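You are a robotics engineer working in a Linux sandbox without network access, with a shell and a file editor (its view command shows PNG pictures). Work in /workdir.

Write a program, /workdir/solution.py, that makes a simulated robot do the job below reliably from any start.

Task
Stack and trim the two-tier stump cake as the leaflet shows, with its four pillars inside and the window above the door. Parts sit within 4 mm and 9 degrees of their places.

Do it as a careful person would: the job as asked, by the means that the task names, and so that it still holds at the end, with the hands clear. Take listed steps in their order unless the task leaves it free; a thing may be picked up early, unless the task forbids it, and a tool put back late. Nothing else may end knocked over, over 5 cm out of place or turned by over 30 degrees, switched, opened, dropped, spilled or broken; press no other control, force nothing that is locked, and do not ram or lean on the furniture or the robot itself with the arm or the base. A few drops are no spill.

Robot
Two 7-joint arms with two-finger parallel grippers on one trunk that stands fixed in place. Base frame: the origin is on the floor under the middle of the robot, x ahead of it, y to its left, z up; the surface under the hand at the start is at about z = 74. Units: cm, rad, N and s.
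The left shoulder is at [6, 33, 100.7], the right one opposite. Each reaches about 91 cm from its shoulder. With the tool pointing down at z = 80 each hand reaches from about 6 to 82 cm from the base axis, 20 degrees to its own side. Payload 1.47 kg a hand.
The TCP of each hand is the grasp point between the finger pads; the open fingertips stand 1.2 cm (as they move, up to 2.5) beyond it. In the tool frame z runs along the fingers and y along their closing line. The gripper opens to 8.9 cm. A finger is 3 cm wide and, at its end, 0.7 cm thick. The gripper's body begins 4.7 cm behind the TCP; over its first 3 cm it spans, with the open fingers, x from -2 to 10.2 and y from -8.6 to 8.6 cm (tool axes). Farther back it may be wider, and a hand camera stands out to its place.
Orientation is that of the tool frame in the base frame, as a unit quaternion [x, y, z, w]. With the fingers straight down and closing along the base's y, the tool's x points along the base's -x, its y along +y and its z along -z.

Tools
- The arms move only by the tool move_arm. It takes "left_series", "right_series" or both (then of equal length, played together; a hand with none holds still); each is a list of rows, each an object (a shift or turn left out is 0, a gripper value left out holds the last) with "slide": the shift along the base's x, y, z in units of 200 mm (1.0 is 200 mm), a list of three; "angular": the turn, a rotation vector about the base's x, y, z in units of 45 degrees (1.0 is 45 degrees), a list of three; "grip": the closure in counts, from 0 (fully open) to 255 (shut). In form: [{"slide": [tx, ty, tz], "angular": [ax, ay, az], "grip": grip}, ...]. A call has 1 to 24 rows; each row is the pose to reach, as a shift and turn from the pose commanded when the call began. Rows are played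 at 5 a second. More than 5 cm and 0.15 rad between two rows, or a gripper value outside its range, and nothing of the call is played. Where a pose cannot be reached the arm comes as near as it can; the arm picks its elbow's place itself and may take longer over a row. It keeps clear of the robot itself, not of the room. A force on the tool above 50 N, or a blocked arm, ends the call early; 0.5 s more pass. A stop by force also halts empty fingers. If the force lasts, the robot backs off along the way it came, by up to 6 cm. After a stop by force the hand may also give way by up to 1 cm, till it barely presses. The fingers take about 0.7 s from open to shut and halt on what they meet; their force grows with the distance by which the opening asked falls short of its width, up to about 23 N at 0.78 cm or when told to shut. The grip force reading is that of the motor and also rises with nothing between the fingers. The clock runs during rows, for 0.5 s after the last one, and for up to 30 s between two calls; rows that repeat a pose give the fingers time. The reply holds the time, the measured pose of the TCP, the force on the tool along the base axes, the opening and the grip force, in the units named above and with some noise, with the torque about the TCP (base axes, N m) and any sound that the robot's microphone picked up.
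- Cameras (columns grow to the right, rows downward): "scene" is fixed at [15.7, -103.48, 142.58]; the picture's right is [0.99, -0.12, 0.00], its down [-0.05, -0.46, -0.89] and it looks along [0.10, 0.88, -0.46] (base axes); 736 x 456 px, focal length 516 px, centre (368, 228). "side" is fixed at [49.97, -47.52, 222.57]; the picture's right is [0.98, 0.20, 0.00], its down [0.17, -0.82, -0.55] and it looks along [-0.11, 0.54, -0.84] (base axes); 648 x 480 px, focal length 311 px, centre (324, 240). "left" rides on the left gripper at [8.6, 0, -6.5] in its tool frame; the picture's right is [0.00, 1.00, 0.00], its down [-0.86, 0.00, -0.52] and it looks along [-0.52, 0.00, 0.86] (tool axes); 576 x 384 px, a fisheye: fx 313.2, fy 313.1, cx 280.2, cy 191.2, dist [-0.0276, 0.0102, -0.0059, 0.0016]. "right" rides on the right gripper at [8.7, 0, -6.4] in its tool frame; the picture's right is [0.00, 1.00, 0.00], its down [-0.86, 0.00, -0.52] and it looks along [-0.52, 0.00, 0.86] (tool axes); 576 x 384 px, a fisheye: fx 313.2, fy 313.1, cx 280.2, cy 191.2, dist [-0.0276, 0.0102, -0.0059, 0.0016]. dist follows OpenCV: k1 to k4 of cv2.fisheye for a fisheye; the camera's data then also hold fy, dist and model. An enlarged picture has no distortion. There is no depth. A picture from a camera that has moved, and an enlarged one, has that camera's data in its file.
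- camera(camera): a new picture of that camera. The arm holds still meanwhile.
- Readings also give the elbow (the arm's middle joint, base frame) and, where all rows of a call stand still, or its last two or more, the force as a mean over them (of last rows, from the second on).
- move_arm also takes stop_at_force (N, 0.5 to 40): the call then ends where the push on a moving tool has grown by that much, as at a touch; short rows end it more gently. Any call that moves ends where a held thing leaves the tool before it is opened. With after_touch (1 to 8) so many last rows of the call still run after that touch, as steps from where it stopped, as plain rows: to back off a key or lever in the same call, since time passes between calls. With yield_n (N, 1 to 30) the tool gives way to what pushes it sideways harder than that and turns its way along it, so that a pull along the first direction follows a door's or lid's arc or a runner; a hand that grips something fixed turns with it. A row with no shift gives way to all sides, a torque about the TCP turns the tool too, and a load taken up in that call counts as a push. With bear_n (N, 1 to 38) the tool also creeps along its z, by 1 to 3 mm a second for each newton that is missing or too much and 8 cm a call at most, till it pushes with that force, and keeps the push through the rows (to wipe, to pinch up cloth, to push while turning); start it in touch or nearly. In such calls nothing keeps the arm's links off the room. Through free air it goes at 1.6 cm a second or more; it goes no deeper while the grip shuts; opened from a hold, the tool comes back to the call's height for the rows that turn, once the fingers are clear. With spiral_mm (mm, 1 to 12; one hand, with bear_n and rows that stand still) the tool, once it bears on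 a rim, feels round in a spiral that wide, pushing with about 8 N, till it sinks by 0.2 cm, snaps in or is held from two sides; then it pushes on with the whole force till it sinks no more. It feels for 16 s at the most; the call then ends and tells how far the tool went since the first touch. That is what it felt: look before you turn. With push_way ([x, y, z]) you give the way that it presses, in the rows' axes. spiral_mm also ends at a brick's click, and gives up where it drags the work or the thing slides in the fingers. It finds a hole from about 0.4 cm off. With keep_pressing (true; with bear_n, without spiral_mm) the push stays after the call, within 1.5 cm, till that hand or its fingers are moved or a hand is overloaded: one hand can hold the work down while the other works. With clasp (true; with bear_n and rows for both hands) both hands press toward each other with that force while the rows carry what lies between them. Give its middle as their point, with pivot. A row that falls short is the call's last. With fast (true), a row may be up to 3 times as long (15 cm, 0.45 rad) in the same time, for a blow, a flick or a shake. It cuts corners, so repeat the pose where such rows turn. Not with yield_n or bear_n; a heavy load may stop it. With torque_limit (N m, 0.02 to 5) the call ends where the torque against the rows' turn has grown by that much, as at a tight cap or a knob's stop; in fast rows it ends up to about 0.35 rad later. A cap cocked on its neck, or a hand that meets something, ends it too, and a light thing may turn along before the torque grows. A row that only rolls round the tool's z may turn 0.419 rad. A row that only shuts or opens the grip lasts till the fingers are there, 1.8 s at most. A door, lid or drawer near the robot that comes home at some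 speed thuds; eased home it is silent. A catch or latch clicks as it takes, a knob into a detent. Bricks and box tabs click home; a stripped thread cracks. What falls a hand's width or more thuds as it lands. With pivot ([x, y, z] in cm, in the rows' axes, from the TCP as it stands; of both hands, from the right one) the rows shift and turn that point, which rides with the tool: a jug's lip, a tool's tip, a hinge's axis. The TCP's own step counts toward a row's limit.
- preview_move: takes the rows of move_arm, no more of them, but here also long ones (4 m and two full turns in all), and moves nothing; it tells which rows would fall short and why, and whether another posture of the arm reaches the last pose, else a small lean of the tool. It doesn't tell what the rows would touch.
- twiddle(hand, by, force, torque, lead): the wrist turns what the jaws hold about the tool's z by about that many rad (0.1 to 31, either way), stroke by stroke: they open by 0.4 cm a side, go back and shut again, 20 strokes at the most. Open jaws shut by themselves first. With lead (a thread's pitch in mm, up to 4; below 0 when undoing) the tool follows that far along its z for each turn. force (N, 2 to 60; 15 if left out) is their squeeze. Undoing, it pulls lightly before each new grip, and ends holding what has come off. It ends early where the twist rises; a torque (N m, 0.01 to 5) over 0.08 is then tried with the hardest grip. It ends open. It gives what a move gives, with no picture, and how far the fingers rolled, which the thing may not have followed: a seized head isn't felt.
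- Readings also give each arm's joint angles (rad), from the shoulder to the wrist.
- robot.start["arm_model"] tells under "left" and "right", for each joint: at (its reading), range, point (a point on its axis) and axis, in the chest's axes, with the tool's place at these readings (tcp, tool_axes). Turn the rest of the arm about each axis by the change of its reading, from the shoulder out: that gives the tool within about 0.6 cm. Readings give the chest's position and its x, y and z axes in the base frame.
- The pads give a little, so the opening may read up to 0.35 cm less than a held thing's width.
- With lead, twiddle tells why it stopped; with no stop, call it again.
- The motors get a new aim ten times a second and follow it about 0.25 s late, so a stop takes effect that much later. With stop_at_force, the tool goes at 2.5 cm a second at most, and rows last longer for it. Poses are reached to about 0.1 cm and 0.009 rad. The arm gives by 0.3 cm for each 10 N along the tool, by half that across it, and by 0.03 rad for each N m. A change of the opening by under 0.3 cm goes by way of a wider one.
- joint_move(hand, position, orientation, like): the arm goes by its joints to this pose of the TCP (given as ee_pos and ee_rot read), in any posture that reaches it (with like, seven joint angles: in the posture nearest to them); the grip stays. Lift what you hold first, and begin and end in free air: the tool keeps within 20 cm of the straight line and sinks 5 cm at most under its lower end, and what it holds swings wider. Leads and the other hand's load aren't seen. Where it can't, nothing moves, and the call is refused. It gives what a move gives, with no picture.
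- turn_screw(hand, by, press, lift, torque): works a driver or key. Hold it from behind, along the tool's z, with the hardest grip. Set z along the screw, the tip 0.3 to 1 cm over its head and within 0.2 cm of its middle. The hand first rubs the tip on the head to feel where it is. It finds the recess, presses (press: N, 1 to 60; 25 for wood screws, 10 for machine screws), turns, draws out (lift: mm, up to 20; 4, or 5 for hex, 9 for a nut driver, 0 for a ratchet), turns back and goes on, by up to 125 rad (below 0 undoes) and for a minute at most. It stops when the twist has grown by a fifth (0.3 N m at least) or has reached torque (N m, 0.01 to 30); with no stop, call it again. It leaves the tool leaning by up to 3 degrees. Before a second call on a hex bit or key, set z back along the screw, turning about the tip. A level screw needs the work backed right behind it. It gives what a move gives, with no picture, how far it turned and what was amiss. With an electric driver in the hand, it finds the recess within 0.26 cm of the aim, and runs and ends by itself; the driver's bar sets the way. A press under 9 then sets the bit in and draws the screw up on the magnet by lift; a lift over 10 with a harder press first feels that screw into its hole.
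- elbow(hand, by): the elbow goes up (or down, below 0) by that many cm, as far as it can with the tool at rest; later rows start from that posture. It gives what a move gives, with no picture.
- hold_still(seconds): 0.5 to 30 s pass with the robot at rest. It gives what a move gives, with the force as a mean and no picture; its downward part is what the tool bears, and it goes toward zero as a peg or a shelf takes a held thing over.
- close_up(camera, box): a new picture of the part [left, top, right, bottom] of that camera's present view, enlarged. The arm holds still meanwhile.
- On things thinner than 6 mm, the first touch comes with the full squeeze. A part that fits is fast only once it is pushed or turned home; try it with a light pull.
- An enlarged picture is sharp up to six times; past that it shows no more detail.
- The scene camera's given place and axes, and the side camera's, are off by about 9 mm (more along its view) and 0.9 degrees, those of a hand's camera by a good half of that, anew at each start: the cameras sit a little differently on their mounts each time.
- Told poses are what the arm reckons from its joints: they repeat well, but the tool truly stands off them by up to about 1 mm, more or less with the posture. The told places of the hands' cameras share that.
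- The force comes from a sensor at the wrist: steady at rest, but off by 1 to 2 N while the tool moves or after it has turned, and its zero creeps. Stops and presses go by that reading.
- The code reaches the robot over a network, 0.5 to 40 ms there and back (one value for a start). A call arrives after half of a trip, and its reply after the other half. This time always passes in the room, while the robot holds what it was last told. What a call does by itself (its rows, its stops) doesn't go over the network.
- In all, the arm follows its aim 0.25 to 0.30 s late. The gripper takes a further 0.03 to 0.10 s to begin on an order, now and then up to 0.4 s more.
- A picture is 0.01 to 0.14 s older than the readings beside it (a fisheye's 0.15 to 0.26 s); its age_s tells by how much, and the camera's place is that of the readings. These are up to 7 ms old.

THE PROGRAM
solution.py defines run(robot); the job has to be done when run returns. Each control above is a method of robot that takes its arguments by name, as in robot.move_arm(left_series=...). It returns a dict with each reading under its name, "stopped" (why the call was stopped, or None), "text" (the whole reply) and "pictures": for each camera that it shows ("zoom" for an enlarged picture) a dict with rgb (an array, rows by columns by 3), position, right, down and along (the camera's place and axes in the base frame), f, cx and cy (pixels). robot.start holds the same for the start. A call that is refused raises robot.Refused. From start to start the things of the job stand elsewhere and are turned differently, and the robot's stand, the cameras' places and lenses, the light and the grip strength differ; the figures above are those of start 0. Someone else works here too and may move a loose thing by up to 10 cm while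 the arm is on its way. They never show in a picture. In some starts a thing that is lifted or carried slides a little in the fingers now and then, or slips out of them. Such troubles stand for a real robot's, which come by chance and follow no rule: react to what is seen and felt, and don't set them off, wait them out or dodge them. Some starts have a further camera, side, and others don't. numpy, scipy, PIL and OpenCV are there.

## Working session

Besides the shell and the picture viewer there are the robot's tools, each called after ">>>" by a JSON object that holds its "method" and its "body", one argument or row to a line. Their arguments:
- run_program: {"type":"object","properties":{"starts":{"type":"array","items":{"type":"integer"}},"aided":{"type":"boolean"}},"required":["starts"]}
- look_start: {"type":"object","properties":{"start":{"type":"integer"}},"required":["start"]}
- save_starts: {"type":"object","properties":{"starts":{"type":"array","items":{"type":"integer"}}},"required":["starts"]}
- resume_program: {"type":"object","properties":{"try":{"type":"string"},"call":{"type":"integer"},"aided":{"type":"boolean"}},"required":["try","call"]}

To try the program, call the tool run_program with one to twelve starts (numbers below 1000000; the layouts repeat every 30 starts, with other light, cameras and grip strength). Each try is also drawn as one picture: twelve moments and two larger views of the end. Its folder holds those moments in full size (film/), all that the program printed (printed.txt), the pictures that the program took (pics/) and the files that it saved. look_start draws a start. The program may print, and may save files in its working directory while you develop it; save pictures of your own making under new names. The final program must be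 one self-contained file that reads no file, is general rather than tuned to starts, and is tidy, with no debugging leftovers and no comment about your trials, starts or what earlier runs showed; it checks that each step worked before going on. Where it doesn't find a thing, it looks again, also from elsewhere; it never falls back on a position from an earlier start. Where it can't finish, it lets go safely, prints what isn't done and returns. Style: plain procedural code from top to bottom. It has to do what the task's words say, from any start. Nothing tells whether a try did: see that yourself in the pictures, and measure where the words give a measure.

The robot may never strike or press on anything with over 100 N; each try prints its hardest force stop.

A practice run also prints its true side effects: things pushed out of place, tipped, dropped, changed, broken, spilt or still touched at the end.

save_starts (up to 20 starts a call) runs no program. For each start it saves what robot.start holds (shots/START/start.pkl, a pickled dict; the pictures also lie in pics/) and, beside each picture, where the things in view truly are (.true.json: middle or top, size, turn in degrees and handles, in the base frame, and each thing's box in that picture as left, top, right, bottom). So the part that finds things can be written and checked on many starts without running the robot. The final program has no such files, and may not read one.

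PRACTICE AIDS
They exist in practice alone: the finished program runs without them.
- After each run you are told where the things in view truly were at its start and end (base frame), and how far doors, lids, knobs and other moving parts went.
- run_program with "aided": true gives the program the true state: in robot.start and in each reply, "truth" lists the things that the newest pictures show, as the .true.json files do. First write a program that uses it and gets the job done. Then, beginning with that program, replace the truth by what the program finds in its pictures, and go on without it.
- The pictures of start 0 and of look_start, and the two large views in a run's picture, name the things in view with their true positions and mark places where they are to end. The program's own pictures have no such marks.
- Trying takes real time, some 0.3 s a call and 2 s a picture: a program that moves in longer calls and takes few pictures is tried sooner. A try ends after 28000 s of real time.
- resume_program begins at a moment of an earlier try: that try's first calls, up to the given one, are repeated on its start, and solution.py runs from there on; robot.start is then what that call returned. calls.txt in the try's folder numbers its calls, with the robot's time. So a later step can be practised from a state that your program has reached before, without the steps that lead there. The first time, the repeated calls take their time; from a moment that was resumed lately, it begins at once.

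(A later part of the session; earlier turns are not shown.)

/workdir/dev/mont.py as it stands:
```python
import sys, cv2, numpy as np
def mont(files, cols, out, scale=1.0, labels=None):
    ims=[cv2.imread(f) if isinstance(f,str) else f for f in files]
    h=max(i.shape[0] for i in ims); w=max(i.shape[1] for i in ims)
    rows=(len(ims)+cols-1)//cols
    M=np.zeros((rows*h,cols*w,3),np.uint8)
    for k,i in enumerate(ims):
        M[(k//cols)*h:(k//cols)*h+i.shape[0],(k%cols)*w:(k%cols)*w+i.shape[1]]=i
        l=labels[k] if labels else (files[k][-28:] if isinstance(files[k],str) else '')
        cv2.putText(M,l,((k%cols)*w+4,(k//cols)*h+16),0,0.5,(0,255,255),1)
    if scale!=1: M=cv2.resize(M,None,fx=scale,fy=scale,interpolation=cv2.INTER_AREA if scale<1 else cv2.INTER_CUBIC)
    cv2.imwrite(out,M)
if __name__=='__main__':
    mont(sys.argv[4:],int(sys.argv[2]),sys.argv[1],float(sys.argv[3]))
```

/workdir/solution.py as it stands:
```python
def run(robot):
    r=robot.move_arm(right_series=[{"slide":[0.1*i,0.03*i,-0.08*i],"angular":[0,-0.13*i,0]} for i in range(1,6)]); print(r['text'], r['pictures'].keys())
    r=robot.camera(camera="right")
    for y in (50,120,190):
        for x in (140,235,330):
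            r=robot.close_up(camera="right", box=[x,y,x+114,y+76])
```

View /tmp/m1.png

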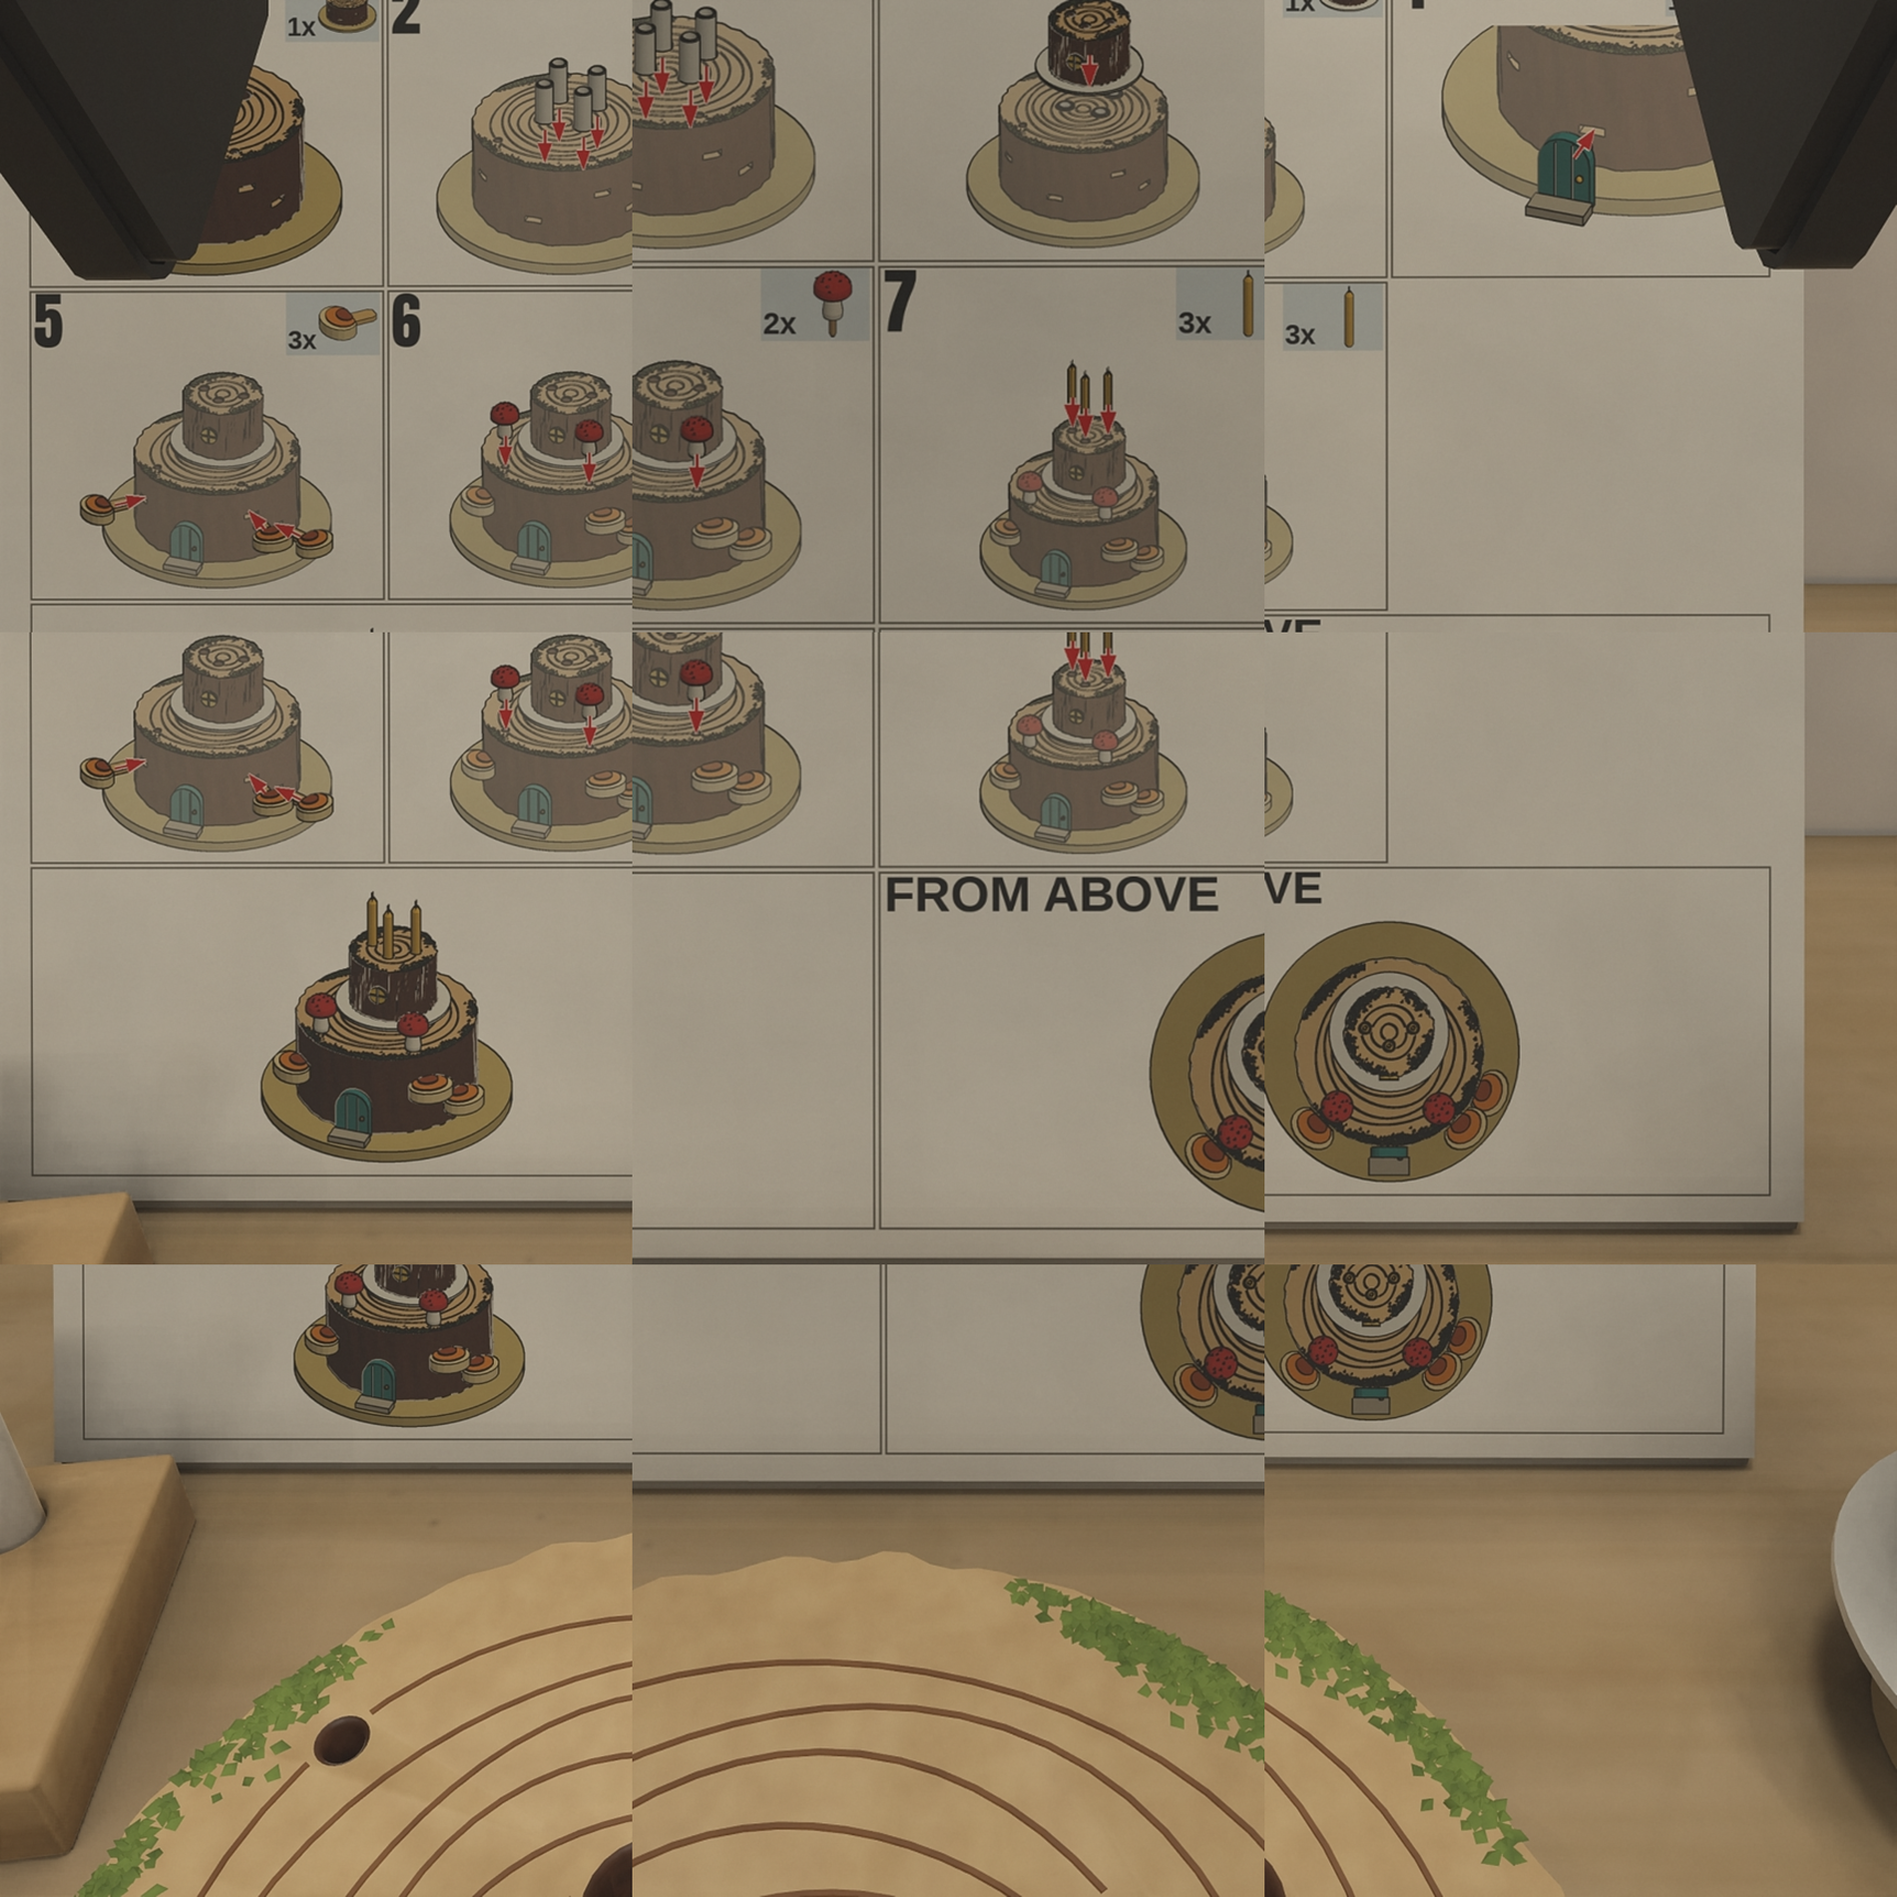

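View /tmp/m2.png

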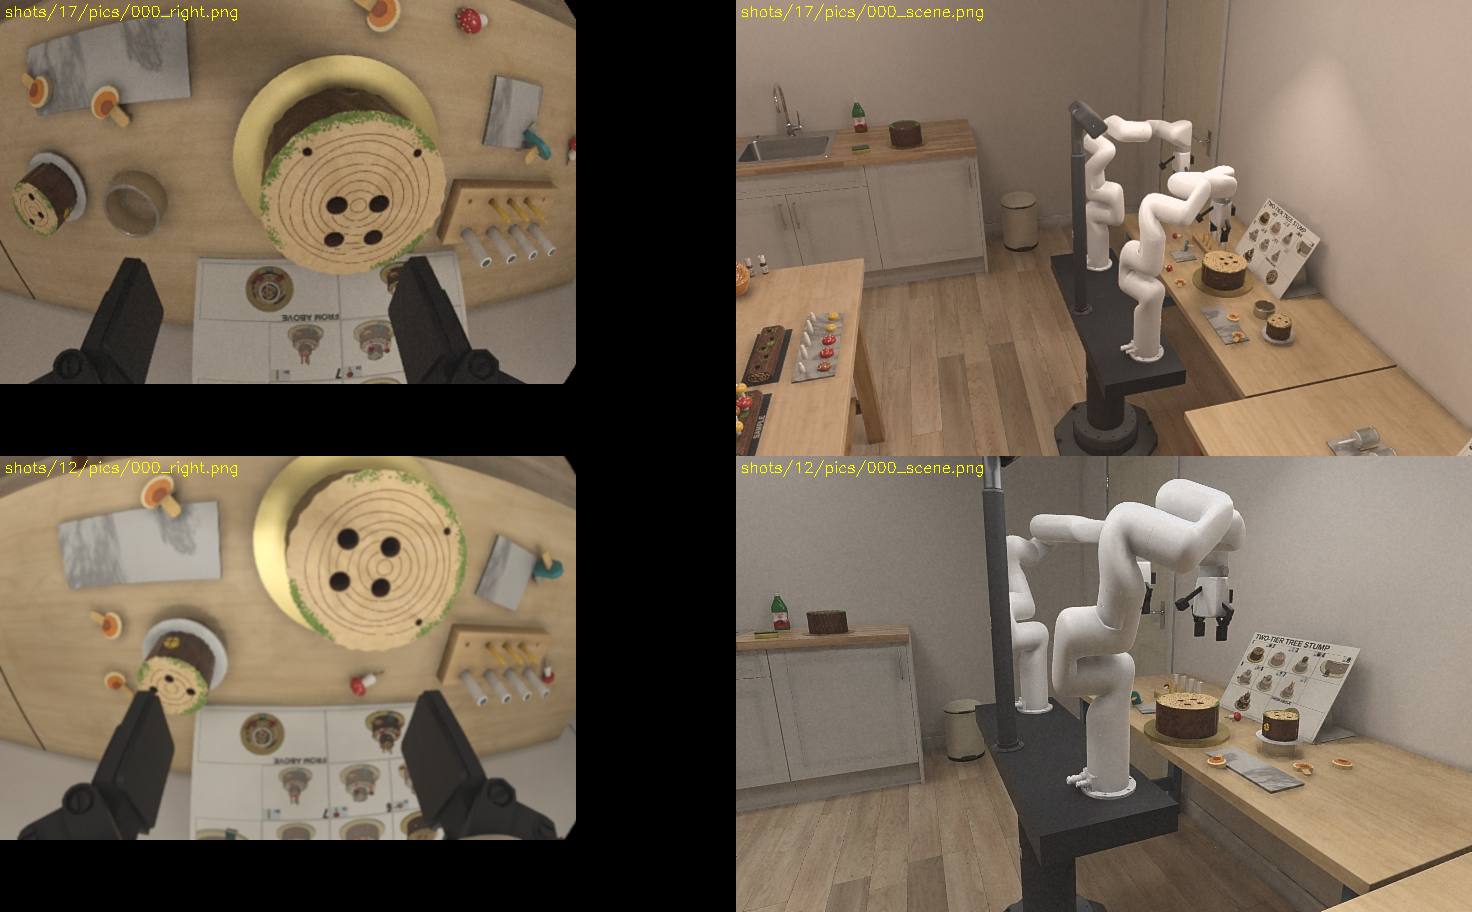

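```bash
cd /workdir; cat > dev/xlib.py <<'E'
import math, pickle, time
import numpy as np
import cv2
from scipy.spatial.transform import Rotation as Rot
class S: pass
LOG=[]
def rv(v): return Rot.from_rotvec(np.asarray(v,float)).as_matrix()
def logr(R): return Rot.from_matrix(R).as_rotvec()
DOWN=np.diag([-1.,1,-1])
def tool(yaw=0,pitch=0,roll=0):
    # yaw: heading (deg) in which the camera looks; pitch: fingers lean toward that heading
    return rv([0,0,math.radians(yaw)])@rv([0,-math.radians(pitch),0])@rv([math.radians(roll),0,0])@DOWN
def call(name,**kw):
    t=time.time()
    r=getattr(S.robot,name)(**kw)
    for k,v in r.items():
        if k not in('pictures','text'): S.last[k]=v
    LOG.append((name,kw,{k:(v if k!='pictures' else {a:{c:d for c,d in b.items() if c!='rgb'} for a,b in v.items()}) for k,v in r.items()},dict(S.last),time.time()-t))
    return r
def pose(h): return np.array(S.last[h+'_ee_pos'],float),Rot.from_quat(S.last[h+'_ee_rot']).as_matrix()
def init(robot):
    S.robot=robot; S.last={k:v for k,v in robot.start.items() if k!='pictures'}
    S.cmd={h:pose(h) for h in('left','right')}
def truth(name):
    return [t for t in S.truth if t['name'].endswith(name)]
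def goto(h,p=None,R=None,grip=None,step=4.5,turn=None,hold=0,**kw):
    p0,R0=S.cmd[h]
    p=p0 if p is None else np.array(p,float); R=R0 if R is None else R
    w=logr(R@R0.T) if turn is None else np.array(turn)
    n=max(1,math.ceil(np.linalg.norm(p-p0)/step),math.ceil(np.linalg.norm(w)/0.14))
    i=0
    while i<n:
        m=min(20,n-i)
        rows=[{'slide':((p-p0)*k/n/20).tolist(),'angular':(w*k/n/(math.pi/4)).tolist()} for k in range(1,m+1)]
        if i+m==n: rows+=[dict(rows[-1]) for _ in range(hold)]
        if grip is not None:
            for r in rows: r['grip']=int(grip)
        r=call('move_arm',**{h+'_series':rows},**kw)
        i+=m
        if r['stopped']:
            print('STOP',r['stopped']); S.cmd[h]=pose(h); return r
    S.cmd[h]=(p,R)
    e=np.linalg.norm(pose(h)[0]-p); a=np.linalg.norm(logr(pose(h)[1]@R.T))
    if e>0.3 or a>0.03:
        print('SHORT',h,p,e,a,r['text'][-400:]); S.cmd[h]=pose(h)
    return r
def jmove(h,p,R,like=None):
    kw={} if like is None else {'like':[float(x) for x in like]}
    r=call('joint_move',hand=h,position=[float(x) for x in p],orientation=Rot.from_matrix(R).as_quat().tolist(),**kw)
    S.cmd[h]=(np.array(p,float),R); return r
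CAMP=np.array([8.65,0,-6.45]); CAMZ=np.array([-0.5167,0,0.8562])
def view(h,target,dist,yaw,pitch,roll=0,up=0):
    R=tool(yaw,pitch,roll)
    d=R@rv([0,math.radians(-up),0])@CAMZ
    return np.array(target)-d*dist-R@CAMP,R
def project(pic,P):
    d=np.atleast_2d(P)-pic['position']
    x,y,z=d@pic['right'],d@pic['down'],d@pic['along']
    if 'dist' in pic:
        r=np.hypot(x,y)+1e-9; th=np.arctan2(r,z); k=pic['dist']
        td=th*(1+k[0]*th**2+k[1]*th**4+k[2]*th**6+k[3]*th**8)
        return np.stack([pic['f']*td*x/r+pic['cx'],pic['fy']*td*y/r+pic['cy']],-1)
    return np.stack([pic['f']*x/z+pic['cx'],pic['f']*y/z+pic['cy']],-1)
def snap(h):
    r=call('camera',camera=h); return r['pictures'][h]
def campic(h):
    p,R=pose(h); 
    return dict(position=p+R@CAMP,right=R@[0,1,0],down=R@[-0.8562,0,-0.5167],along=R@CAMZ,f=313.2,fy=313.1,cx=280.2,cy=191.2,dist=[-0.0276,0.0102,-0.0059,0.0016])
def zoom(h,P,rad):
    c=campic(h); u=project(c,np.array(P,float))[0]; s=max(48,313*rad/np.linalg.norm(np.array(P)-c['position']))
    box=[int(max(0,u[0]-s)),int(max(0,u[1]-s)),int(min(576,u[0]+s)),int(min(384,u[1]+s))]
    try: r=call('close_up',camera=h,box=box)
    except S.robot.Refused as e: print('refused',e,box); return
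    return r['pictures']['zoom']
def finish():
    pickle.dump((LOG,{k:v for k,v in S.robot.start.items() if k!='pictures'}),open('log.pkl','wb'))
    print('calls',len(LOG),'real',sum(l[-1] for l in LOG))
E
cat > dev/x1.py <<'E'
def run(robot):
    init(robot); S.truth=robot.start['truth']
    try:
        C=np.array(truth('large stump tier')[0]['centre']); top=C+[0,0,5.1]
        goto('left',[35,50,108])
        for yaw,pitch,dist,up in [(0,-25,26,5),(0,10,26,5),(-80,-10,26,5),(-150,-15,26,5),(-80,-25,24,10)]:
            p,R=view('right',top,dist,yaw,pitch,0,up); r=goto('right',p,R); print(S.last['right_joint angles'])
            snap('right'); zoom('right',top,11)
        goto('right',[30,-5,105],tool(0,0))
        for a,z in [(0,77.5),(47,80),(70,79)]:
            t=C+[-10*math.cos(math.radians(a)),-10*math.sin(math.radians(a)),z-79.1]
            p,R=view('right',t,18,a,20,0,15); r=goto('right',p,R); print(p,S.last['right_joint angles'])
            snap('right'); zoom('right',t,2.5)
        goto('right',[40,-30,105],tool(0,0))
        T=np.array(truth('small stump tier')[0]['centre'])
        for yaw,pitch,dist,up in [(0,-25,24,5),(0,20,22,20),(40,25,22,20)]:
            p,R=view('right',T+[0,0,1],dist,yaw,pitch,0,up); r=goto('right',p,R); print(p,S.last['right_joint angles'])
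            zoom('right',T,7)
        goto('right',[35,-35,100],tool(0,0))
        F=np.array(min(truth('fungus'),key=lambda t:abs(t['centre'][1]+41))['centre'])
        for yaw,pitch,dist,up in [(0,-25,18,5),(0,15,18,15),(-70,15,18,15)]:
            p,R=view('right',F,dist,yaw,pitch,0,up); r=goto('right',p,R); print(p,S.last['right_joint angles'])
            zoom('right',F,4)
    finally: finish()
E
cat dev/xlib.py dev/x1.py > solution.py
```

```text
(no output)
```

>>> {"method": "run_program", "body": {
  "starts": [1],
  "aided": true
}}

```text
start 1: the program ran to its end; ended at 37 s after 40 calls; force stops 0; side effects: none; picture: runs/004_start1/film.png
truly, at the start (base frame, cm): large stump tier middle [46.5, -5.0, 79.1], turned -92.0 degrees; cake pillar middle [59.3, 31.3, 79.1], turned -88.0 degrees; cake pillar middle [59.5, 26.1, 79.1], turned -88.0 degrees; cake pillar middle [59.6, 20.9, 79.1], turned -88.0 degrees; cake pillar middle [59.7, 15.7, 79.1], turned -88.0 degrees; small stump tier middle [50.9, -36.1, 80.6], turned -88.0 degrees; beeswax candle middle [53.9, 26.3, 78.2], turned -88.0 degrees; beeswax candle middle [54.0, 22.3, 78.2], turned -88.0 degrees; beeswax candle middle [54.1, 18.3, 78.2], turned -88.0 degrees; marzipan toadstool middle [30.6, 14.4, 75.0], turned -157.0 degrees; marzipan toadstool middle [45.9, 37.7, 75.0], turned 122.0 degrees; marzipan shelf fungus middle [35.5, -32.6, 75.5], turned 176.0 degrees; marzipan shelf fungus middle [27.9, -41.0, 74.7], turned -78.0 degrees; marzipan shelf fungus middle [38.4, -51.8, 74.7], turned -147.0 degrees; marzipan fairy door middle [40.7, 29.1, 76.6], turned -159.0 degrees; marble door board middle [38.2, 20.0, 74.4], turned -90.0 degrees
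truly, at the end (base frame, cm): large stump tier middle [46.5, -5.0, 79.1], turned -92.0 degrees; cake pillar middle [59.3, 31.3, 79.1], turned -88.0 degrees; cake pillar middle [59.5, 26.1, 79.1], turned -88.0 degrees; cake pillar middle [59.6, 20.9, 79.1], turned -88.0 degrees; cake pillar middle [59.7, 15.7, 79.1], turned -88.0 degrees; small stump tier middle [50.9, -36.1, 80.6], turned -88.0 degrees; beeswax candle middle [53.9, 26.3, 78.2], turned -88.0 degrees; beeswax candle middle [54.0, 22.3, 78.2], turned -88.0 degrees; beeswax candle middle [54.1, 18.3, 78.2], turned -88.0 degrees; marzipan toadstool middle [30.6, 14.4, 75.0], turned -157.0 degrees; marzipan toadstool middle [45.9, 37.7, 75.0], turned 122.0 degrees; marzipan shelf fungus middle [35.5, -32.6, 75.5], turned 176.0 degrees; marzipan shelf fungus middle [27.9, -41.0, 74.7], turned -78.0 degrees; marzipan shelf fungus middle [38.4, -51.8, 74.7], turned -147.0 degrees; marzipan fairy door middle [40.7, 29.1, 76.6], turned -159.0 degrees; marble marzipan board middle [39.1, -32.4, 74.4], turned -91.0 degrees
2, -62.0, 100.7]
right hand out of reach, approached as far as the arm can: row 3 (row 3: joint 7 at its end (1 is at the shoulder); short by 1.9 cm and 0.122 rad)
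right joints allow a turn about the tool's z of: [6.109, 0.0]
chest position: [0.0, -0.02, 100.69]
chest axes: [[1.0, 0.0001, 0.0], [-0.0001, 1.0, 0.0], [0.0, 0.0, 1.0]]
[ 40.98527917 -20.15157094  83.18729548] [1.628, -1.592, -1.449, 2.691, -1.496, 1.295, -3.054]
[ 51.38883784 -36.1         95.64954593] [2.112, -1.063, -1.525, 1.546, -0.82, 1.995, -2.548]
[ 40.41863296 -36.1         85.62015251] [1.108, -1.395, -1.29, 2.806, -1.506, 1.25, -2.314]
SHORT right [ 42.63295435 -43.03687496  84.69134329] 2.326866817066691 0.21592265181186662 : [1.03, -1.831, -1.401, 2.693, -1.566, 1.466, -3.063]
right_elbow: [-4.19, -60.11, 94.02]
right hand out of reach, approached as far as the arm can: row 5 (row 5: joint 7 at its end (1 is at the shoulder); short by 1.1 cm and 0.105 rad)
right joints allow a turn about the tool's z of: [6.109, 0.0]
chest position: [0.0, -0.02, 100.69]
chest axes: [[1.0, 0.0, 0.0], [0.0, 1.0, 0.0], [0.0, 0.0, 1.0]]
[ 42.63295435 -43.03687496  84.69134329] [1.03, -1.831, -1.401, 2.693, -1.566, 1.466, -3.063]
[ 29.54504702 -41.          82.86182615] [1.293, -1.299, -1.398, 2.51, -0.993, 1.799, -2.454]
SHORT right [ 22.16428537 -41.          79.40510027] 1.7524173295831484 0.1437003708721096 .305, -2.019, -1.491, 3.164, -1.52, 1.906, -2.827]
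right_elbow: [-17.8, -46.02, 88.41]
right hand out of reach, approached as far as the arm can: row 5 (row 5: joint 2, 4 at its end (1 is at the shoulder); short by 1.7 cm and 0.14 rad)
right joints allow a turn about the tool's z of: [5.76, -0.175]
chest position: [0.0, -0.02, 100.69]
chest axes: [[1.0, 0.0, 0.0], [0.0, 1.0, 0.0], [0.0, 0.0, 1.0]]
[ 22.16428537 -41.          79.40510027] [0.305, -2.019, -1.491, 3.164, -1.52, 1.906, -2.827]
SHORT right [ 25.93827006 -35.61019129  79.40510027] 5.604763799813743 1.1595079407428208 46, -2.018, -1.487, 3.161, -1.531, 1.911, -2.726]
right_elbow: [-17.31, -46.89, 88.39]
right hand out of reach, approached as far as the arm can: row 1 (row 1: joint 2, 4 at its end (1 is at the shoulder); short by 0.4 cm and 0.07 rad)
right joints allow a turn about the tool's z of: [5.76, -0.349]
chest position: [0.0, -0.02, 100.69]
chest axes: [[1.0, 0.0, 0.0], [0.0, 1.0, 0.0], [0.0, 0.0, 1.0]]
[ 25.93827006 -35.61019129  79.40510027] [0.346, -2.018, -1.487, 3.161, -1.531, 1.911, -2.726]
calls 40 real 40.36865448951721
```

```bash
cd /workdir; ls runs/*start1 runs/*start1/pics
```

```text
runs/004_start1:
calls.txt
film
film.png
log.pkl
pics
printed.txt
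solution.py

runs/004_start1/pics:
000_left.json
000_left.png
000_right.json
000_right.png
000_scene.json
000_scene.png
000_side.json
000_side.png
004_right.json
004_right.png
005_zoom.json
005_zoom.png
007_right.json
007_right.png
008_zoom.json
008_zoom.png
011_right.json
011_right.png
012_zoom.json
012_zoom.png
014_right.json
014_right.png
015_zoom.json
015_zoom.png
017_right.json
017_right.png
018_zoom.json
018_zoom.png
022_right.json
022_right.png
023_zoom.json
023_zoom.png
025_right.json
025_right.png
026_zoom.json
026_zoom.png
029_right.json
029_right.png
030_zoom.json
030_zoom.png
033_zoom.json
033_zoom.png
036_zoom.json
036_zoom.png
038_zoom.json
038_zoom.png
041_zoom.json
041_zoom.png
044_zoom.json
044_zoom.png
046_zoom.json
046_zoom.png
```

```bash
cd /workdir; cat runs/004_start1/printed.txt | cut -c1-200 | grep -v chest | head -40; cd runs/004_start1/pics; python3 ../../../dev/mont.py /tmp/m1.png 3 0.9 005_zoom.png 015_zoom.png 022_right.png 023_zoom.png 026_zoom.png 030_zoom.png 033_zoom.png 036_zoom.png 038_zoom.png 041_zoom.png 044_zoom.png 046_zoom.png
```

```text
[0.801, 0.414, -0.398, 1.408, 0.33, 1.752, -2.745]
[1.031, -0.264, -0.232, 2.323, -0.22, 0.965, -2.225]
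[0.885, 0.065, -0.281, 1.906, 0.197, 1.11, -1.218]
[0.853, -0.04, -0.241, 2.072, -0.047, 0.846, 0.115]
[0.829, 0.002, -0.356, 2.08, 0.506, 0.988, -1.541]
[30.37603498 -5.         81.68729548] [0.794, -0.119, 0.117, 2.728, -0.717, 0.401, -1.583]
[ 35.5034823  -16.7923215   84.18729548] [1.138, -0.518, -0.904, 2.929, -0.735, 0.316, -3.047]
SHORT right [ 40.98527917 -20.15157094  83.18729548] 1.8713237146377213 0.12460623115704846 8, -1.592, -1.449, 2.691, -1.496, 1.295, -3.054]
right_elbow: [12.92, -62.0, 100.7]
right hand out of reach, approached as far as the arm can: row 3 (row 3: joint 7 at its end (1 is at the shoulder); short by 1.9 cm and 0.122 rad)
right joints allow a turn about the tool's z of: [6.109, 0.0]
[ 40.98527917 -20.15157094  83.18729548] [1.628, -1.592, -1.449, 2.691, -1.496, 1.295, -3.054]
[ 51.38883784 -36.1         95.64954593] [2.112, -1.063, -1.525, 1.546, -0.82, 1.995, -2.548]
[ 40.41863296 -36.1         85.62015251] [1.108, -1.395, -1.29, 2.806, -1.506, 1.25, -2.314]
SHORT right [ 42.63295435 -43.03687496  84.69134329] 2.326866817066691 0.21592265181186662 : [1.03, -1.831, -1.401, 2.693, -1.566, 1.466, -3.063]
right_elbow: [-4.19, -60.11, 94.02]
right hand out of reach, approached as far as the arm can: row 5 (row 5: joint 7 at its end (1 is at the shoulder); short by 1.1 cm and 0.105 rad)
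right joints allow a turn about the tool's z of: [6.109, 0.0]
[ 42.63295435 -43.03687496  84.69134329] [1.03, -1.831, -1.401, 2.693, -1.566, 1.466, -3.063]
[ 29.54504702 -41.          82.86182615] [1.293, -1.299, -1.398, 2.51, -0.993, 1.799, -2.454]
SHORT right [ 22.16428537 -41.          79.40510027] 1.7524173295831484 0.1437003708721096 .305, -2.019, -1.491, 3.164, -1.52, 1.906, -2.827]
right_elbow: [-17.8, -46.02, 88.41]
right hand out of reach, approached as far as the arm can: row 5 (row 5: joint 2, 4 at its end (1 is at the shoulder); short by 1.7 cm and 0.14 rad)
right joints allow a turn about the tool's z of: [5.76, -0.175]
[ 22.16428537 -41.          79.40510027] [0.305, -2.019, -1.491, 3.164, -1.52, 1.906, -2.827]
SHORT right [ 25.93827006 -35.61019129  79.40510027] 5.604763799813743 1.1595079407428208 46, -2.018, -1.487, 3.161, -1.531, 1.911, -2.726]
right_elbow: [-17.31, -46.89, 88.39]
right hand out of reach, approached as far as the arm can: row 1 (row 1: joint 2, 4 at its end (1 is at the shoulder); short by 0.4 cm and 0.07 rad)
right joints allow a turn about the tool's z of: [5.76, -0.349]
[ 25.93827006 -35.61019129  79.40510027] [0.346, -2.018, -1.487, 3.161, -1.531, 1.911, -2.726]
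calls 40 real 40.36865448951721
```

View /tmp/m1.png

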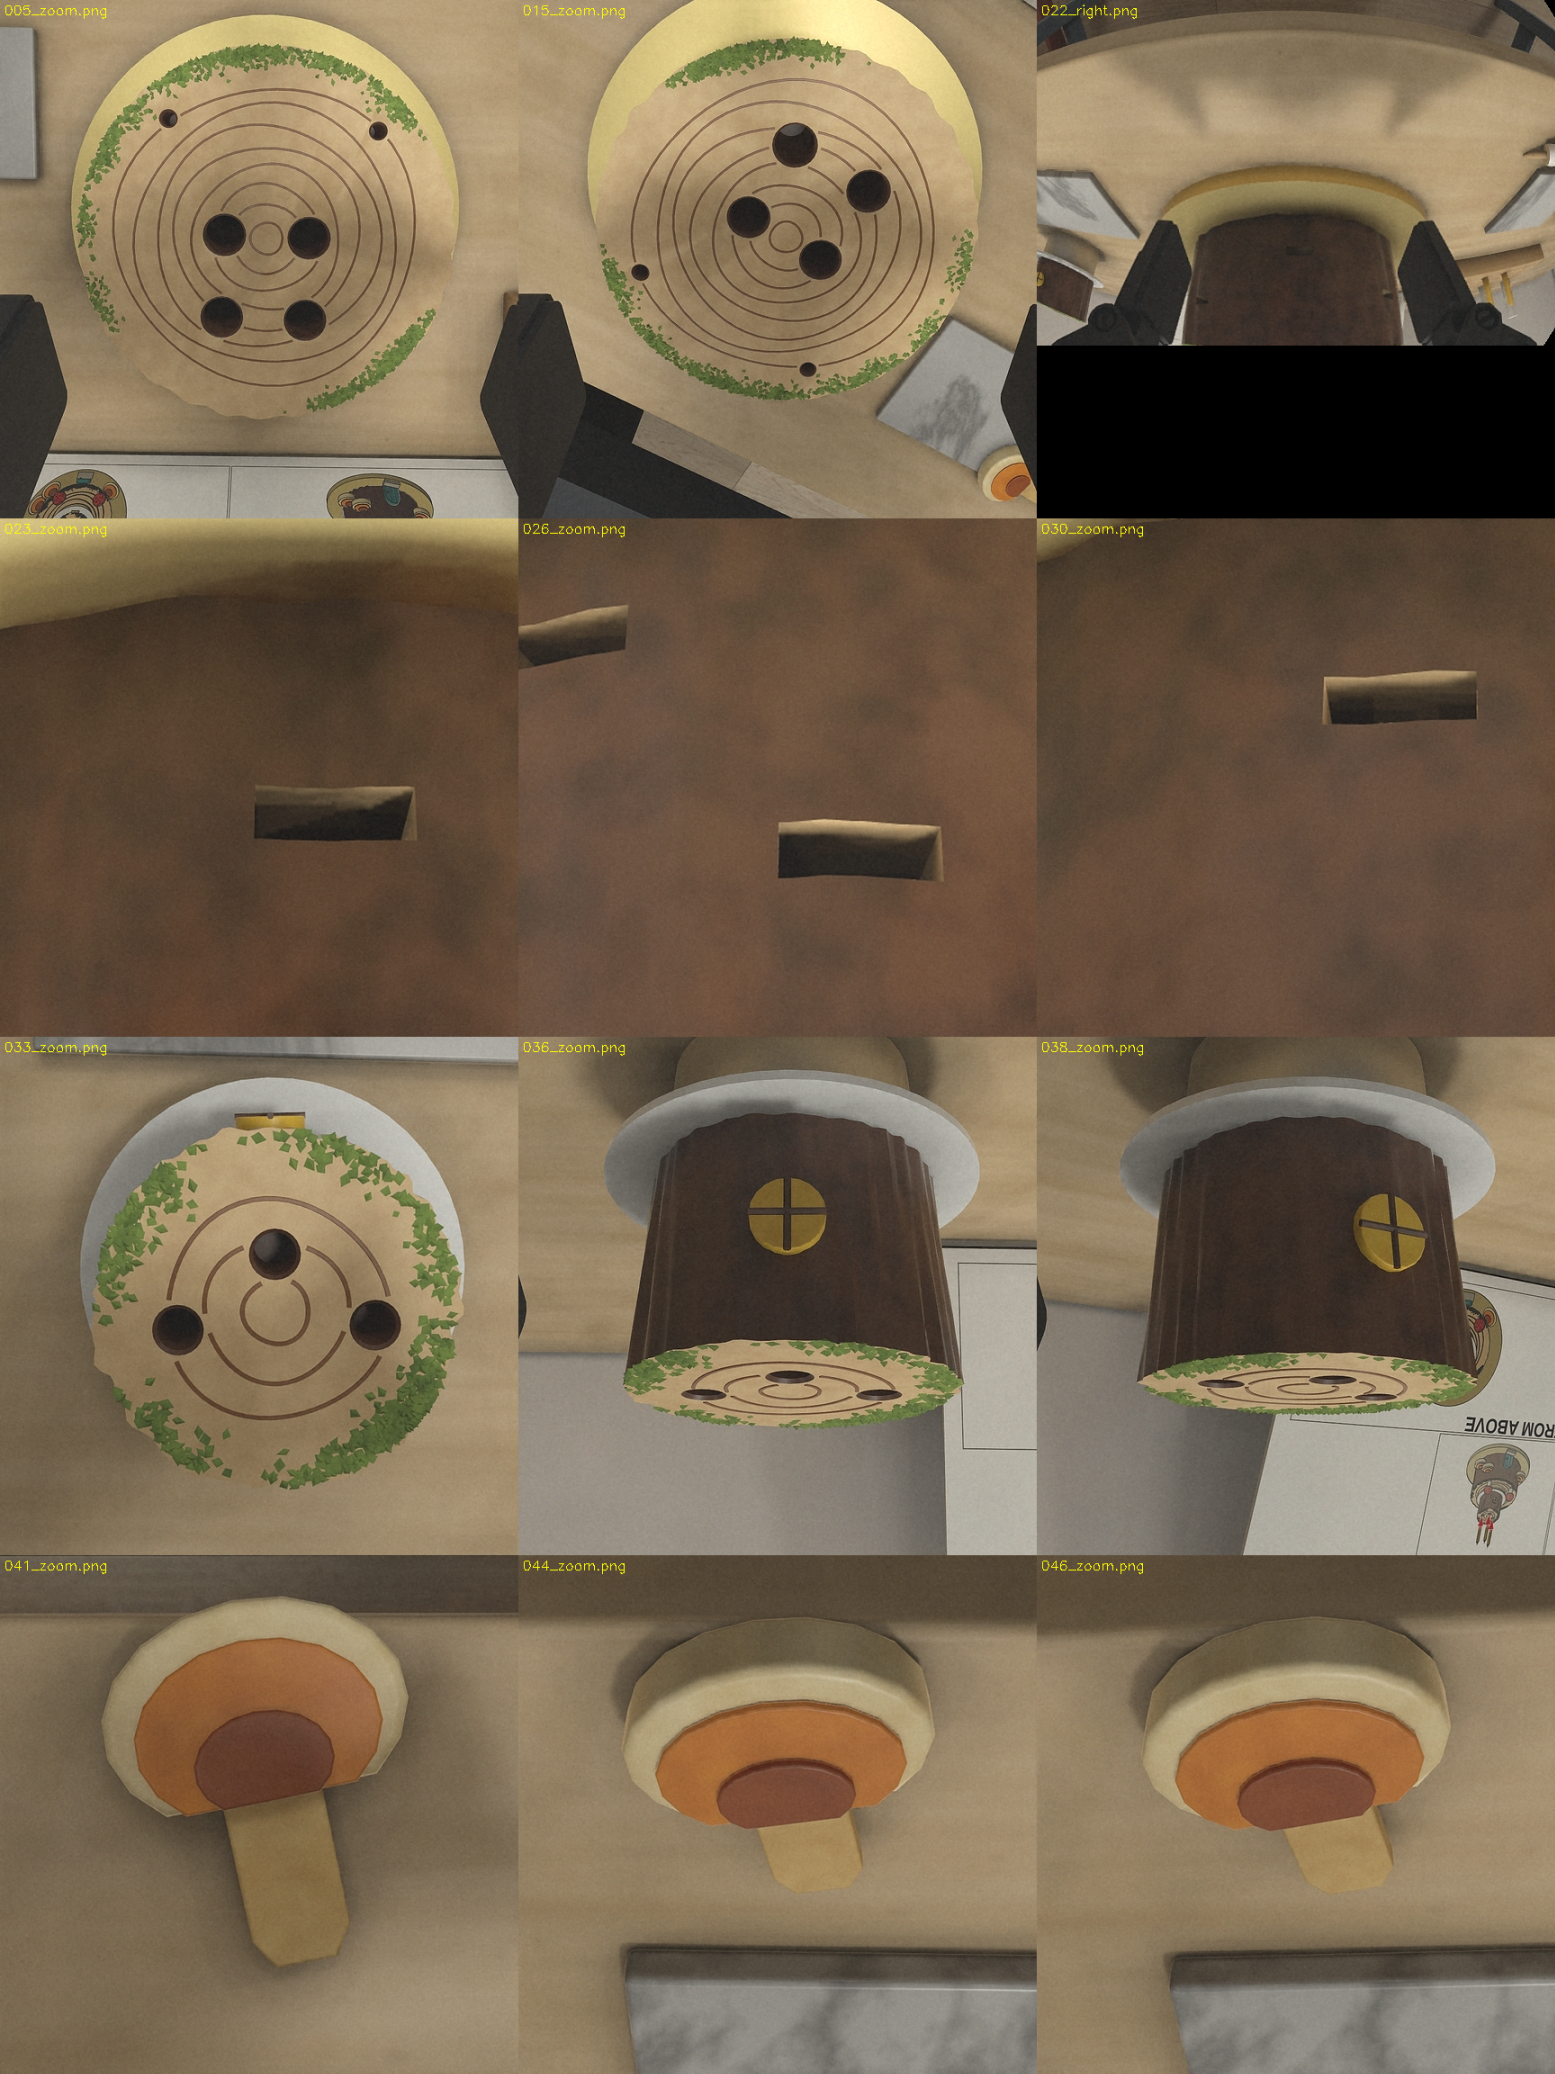

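```bash
cd /workdir; cat > dev/olib.py <<'E'
import json,glob,math,pickle,cv2,numpy as np,sys
from scipy.spatial.transform import Rotation as Rot
from scipy.optimize import least_squares
from scipy import ndimage as ndi
from mont import mont
np.set_printoptions(precision=3,suppress=True,linewidth=160)
def rv(v): return Rot.from_rotvec(np.asarray(v,float)).as_matrix()
def load(f,cal=None):
    d=json.load(open(f[:-4]+'.json')); d['bgr']=cv2.imread(f)
    d['p0']=np.array(d['position']); R=np.array([d['right'],d['down'],d['along']]).T
    u,_,v=np.linalg.svd(R); d['R0']=u@v
    return setcal(d,np.zeros(6) if cal is None else cal)
def setcal(d,c):
    d=dict(d); d['p']=d['p0']+d['R0']@c[:3]; d['R']=d['R0']@rv(c[3:]); return d
def project(pic,P):
    d=(np.asarray(P,float)-pic['p'])@pic['R']; x,y,z=d[...,0],d[...,1],d[...,2]
    if 'dist' in pic:
        r=np.hypot(x,y)+1e-9; th=np.arctan2(r,z); k=pic['dist']
        td=th*(1+k[0]*th**2+k[1]*th**4+k[2]*th**6+k[3]*th**8)
        return np.stack([pic['f']*td*x/r+pic['cx'],pic['fy']*td*y/r+pic['cy']],-1)-OFF
    return np.stack([pic['f']*x/z+pic['cx'],pic['f']*y/z+pic['cy']],-1)-OFF
OFF=0.5
def ray(pic,u):
    u=np.asarray(u,float)+OFF
    x=(u[...,0]-pic['cx'])/pic['f']; y=(u[...,1]-pic['cy'])/pic.get('fy',pic['f'])
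    if 'dist' in pic:
        td=np.hypot(x,y)+1e-9; th=td.copy(); k=pic['dist']
        for _ in range(6): th=td/(1+k[0]*th**2+k[1]*th**4+k[2]*th**6+k[3]*th**8)
        d=np.stack([np.sin(th)*x/td,np.sin(th)*y/td,np.cos(th)],-1)
    else: d=np.stack([x,y,np.ones_like(x)],-1); d/=np.linalg.norm(d,axis=-1,keepdims=True)
    return d@pic['R'].T
def onz(pic,u,z):
    d=ray(pic,u); return pic['p']+d*((z-pic['p'][2])/d[...,2])[...,None]
def sample(pic,P):
    u=project(pic,P).astype(np.float32)
    return cv2.remap(pic['bgr'].astype(np.float32),u[...,0],u[...,1],cv2.INTER_LINEAR)
def ortho(pic,o,ex,ey,w,h,res,grid=1.0):
    xs=np.arange(-w/2,w/2,res); ys=np.arange(h/2,-h/2,-res)
    X,Y=np.meshgrid(xs,ys); P=np.array(o)+X[...,None]*np.array(ex)+Y[...,None]*np.array(ey)
    im=sample(pic,P).clip(0,255).astype(np.uint8)
    if grid:
        o2=im.copy()
        for k in np.arange(-20,20,grid):
            c=(255,255,0) if abs(k)<1e-6 else (255,255,255)
            a=int(round((k+w/2)/res)); cv2.line(o2,(a,0),(a,im.shape[0]),c,1)
            a=int(round((h/2-k)/res)); cv2.line(o2,(0,a),(im.shape[1],a),c,1)
        im=cv2.addWeighted(im,0.65,o2,0.35,0)
    return im
def tri(obs):
    A=np.zeros((3,3)); b=np.zeros(3)
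    for pic,u in obs:
        d=ray(pic,np.array(u,float)); M=np.eye(3)-np.outer(d,d); A+=M; b+=M@pic['p']
    P=np.linalg.solve(A,b); return P,[np.linalg.norm(project(pic,P)-u) for pic,u in obs]
def rim(pic,c,r):
    c=np.array(c,float)
    for it in range(4):
        a=np.linspace(0,2*np.pi,48,endpoint=False); s=np.linspace(0.3,1.8,76)*r if it<2 else np.linspace(r-.2,r+.2,41)
        D=np.stack([np.cos(a),np.sin(a),0*a],-1)
        g=sample(pic,c+D[:,None]*s[None,:,None])[...,2]
        g=ndi.gaussian_filter1d(g,1.5,axis=1,order=1,mode='nearest'); i=g[:,1:-1].argmax(1)+1; n=np.arange(48)
        rr=s[i]+(s[1]-s[0])*0.5*(g[n,i-1]-g[n,i+1])/(g[n,i-1]-2*g[n,i]+g[n,i+1]-1e-9)
        Q=c+D*rr[:,None]
        x=least_squares(lambda x:np.hypot(Q[:,0]-x[0],Q[:,1]-x[1])-x[2],[c[0],c[1],r],loss='cauchy',f_scale=0.02).x
        c[:2]=x[:2]; r=x[2]
    return c,r
def darks(pic,c,z,w):
    res=0.05; im=ortho(pic,[c[0],c[1],z],[1,0,0],[0,1,0],w,w,res,0)[...,2]
    m=(im<0.55*np.median(im)).astype(np.uint8); m=ndi.binary_fill_holes(m).astype(np.uint8)
    m=cv2.morphologyEx(m,cv2.MORPH_OPEN,np.ones((7,7)))
    n,l,st,ce=cv2.connectedComponentsWithStats(m)
    return [(np.array([c[0]-w/2+ce[i,0]*res,c[1]+w/2-ce[i,1]*res,z]),np.sqrt(st[i,4]/np.pi)*res) for i in range(1,n) if np.hypot(*(ce[i]*res-w/2))<w/2*0.85 and st[i,4]<2000]
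def calib(files,C,yaw,hand='right'):
    obs=[]; Rz=rv([0,0,math.radians(yaw)])
    nom=np.array([[-1.7,.2],[1.7,.2],[-1.7,3.6],[1.7,3.6],[-4.9,-5.3],[4.9,-5.3]])
    for f in files:
        p=load(f); ds=darks(p,C,84.2,21)
        for c,r in ds:
            c,r=rim(p,c,r); l=(Rz.T@(c-C))[:2]; k=np.linalg.norm(nom-l,axis=1).argmin()
            obs.append((p,k,project(p,c),r))
    def res(x):
        return np.concatenate([project(setcal(p,x[:6]),[x[7+2*k],x[8+2*k],x[6]])-u for p,k,u,r in obs])
    x0=np.r_[np.zeros(6),84.2,(nom@Rz[:2,:2].T+C[:2]).ravel()]
    s=least_squares(res,x0,x_scale='jac'); x=s.x
    print('cal',x[:3],np.degrees(x[3:6]),'z',x[6],'rms',np.sqrt(np.mean(s.fun**2)),len(obs))
    print('sd',np.sqrt(np.diag(np.linalg.inv(s.jac.T@s.jac)))[:9]*np.sqrt(np.mean(s.fun**2)))
    print((x[7:].reshape(-1,2)-C[:2])@Rz[:2,:2]); print([np.median([r for p,k,u,r in obs if k==j]).round(3) for j in range(6)])
    return x
E
cd dev; python3 - <<'E'
from olib import *
d='../runs/004_start1/pics/'
x=calib([d+f'{n:03d}_zoom.png' for n in (5,8,12,15,18)],np.array([46.5,-5,84.2]),-92)
np.save('cal1r.npy',x)
x=calib([d+f'{n:03d}_right.png' for n in (4,7,11,14,17)],np.array([46.5,-5,84.2]),-92)
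E
```

```text
cal [ 3.253 -1.529 -2.645] [-3.188 -5.656  8.29 ] z 84.25493490591734 rms 15.757017580939799 36
sd [3.679 2.628 5.101 0.067 0.113 0.204 0.849 0.661 0.631]
[[-2.7    0.493]
 [ 2.066 -0.3  ]
 [-1.912  5.269]
 [ 2.849  4.517]
 [-7.197 -5.073]
 [ 2.933 -8.666]]
[np.float64(1.091), np.float64(1.089), np.float64(1.091), np.float64(1.089), np.float64(0.461), np.float64(0.456)]
cal [-1.62  -0.971  4.921] [-4.038  4.494  2.096] z 84.04136912322517 rms 12.18205990966003 38
sd [3.572 2.752 3.226 0.106 0.141 0.219 0.931 0.6   0.538]
[[-2.154  0.089]
 [ 1.433 -0.037]
 [-2.049  3.714]
 [ 1.561  3.594]
 [-4.887 -4.343]
 [ 3.126 -5.542]]
[np.float64(1.07), np.float64(1.061), np.float64(1.066), np.float64(1.069), np.float64(0.433), np.float64(0.439)]
```

```bash
cd /workdir/dev; sed -i 's/nom=np.array(\[\[-1.7,.2\].*$/nom=np.array([[-2.1,0],[2.1,0],[-2.1,4.2],[2.1,4.2],[-5.4,-5.6],[5.4,-5.6]])/; s/            obs.append((p,k,project(p,c),r))/            if np.linalg.norm(nom[k]-l)<1.8 and abs(r-(1.1 if k<4 else .45))<.1: obs.append((p,k,project(p,c),r))/' olib.py; python3 - <<'E'
from olib import *
d='../runs/004_start1/pics/'
x=calib([d+f'{n:03d}_zoom.png' for n in (5,8,12,15,18)],np.array([46.5,-5,84.2]),-92)
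np.save('cal1r.npy',x)
x=calib([d+f'{n:03d}_right.png' for n in (4,7,11,14,17)],np.array([46.5,-5,84.2]),-92)
E
```

```text
cal [-0.033  0.395  0.367] [ 0.162 -0.452  1.877] z 84.35102161026644 rms 0.43797531217590985 30
sd [0.106 0.071 0.123 0.002 0.004 0.006 0.02  0.017 0.014]
[[-2.271  0.048]
 [ 1.93  -0.119]
 [-2.112  4.25 ]
 [ 2.087  4.081]
 [-5.577 -5.229]
 [ 4.617 -5.841]]
[np.float64(1.091), np.float64(1.089), np.float64(1.091), np.float64(1.089), np.float64(0.461), np.float64(0.458)]
cal [-0.263  0.427  0.632] [0.093 0.014 0.591] z 84.32633105881784 rms 0.28255458300742226 30
sd [0.126 0.085 0.138 0.003 0.004 0.007 0.024 0.019 0.016]
[[-2.261  0.013]
 [ 1.91  -0.048]
 [-2.198  4.197]
 [ 1.973  4.12 ]
 [-5.427 -5.28 ]
 [ 4.685 -5.65 ]]
[np.float64(1.07), np.float64(1.061), np.float64(1.066), np.float64(1.069), np.float64(0.433), np.float64(0.428)]
```

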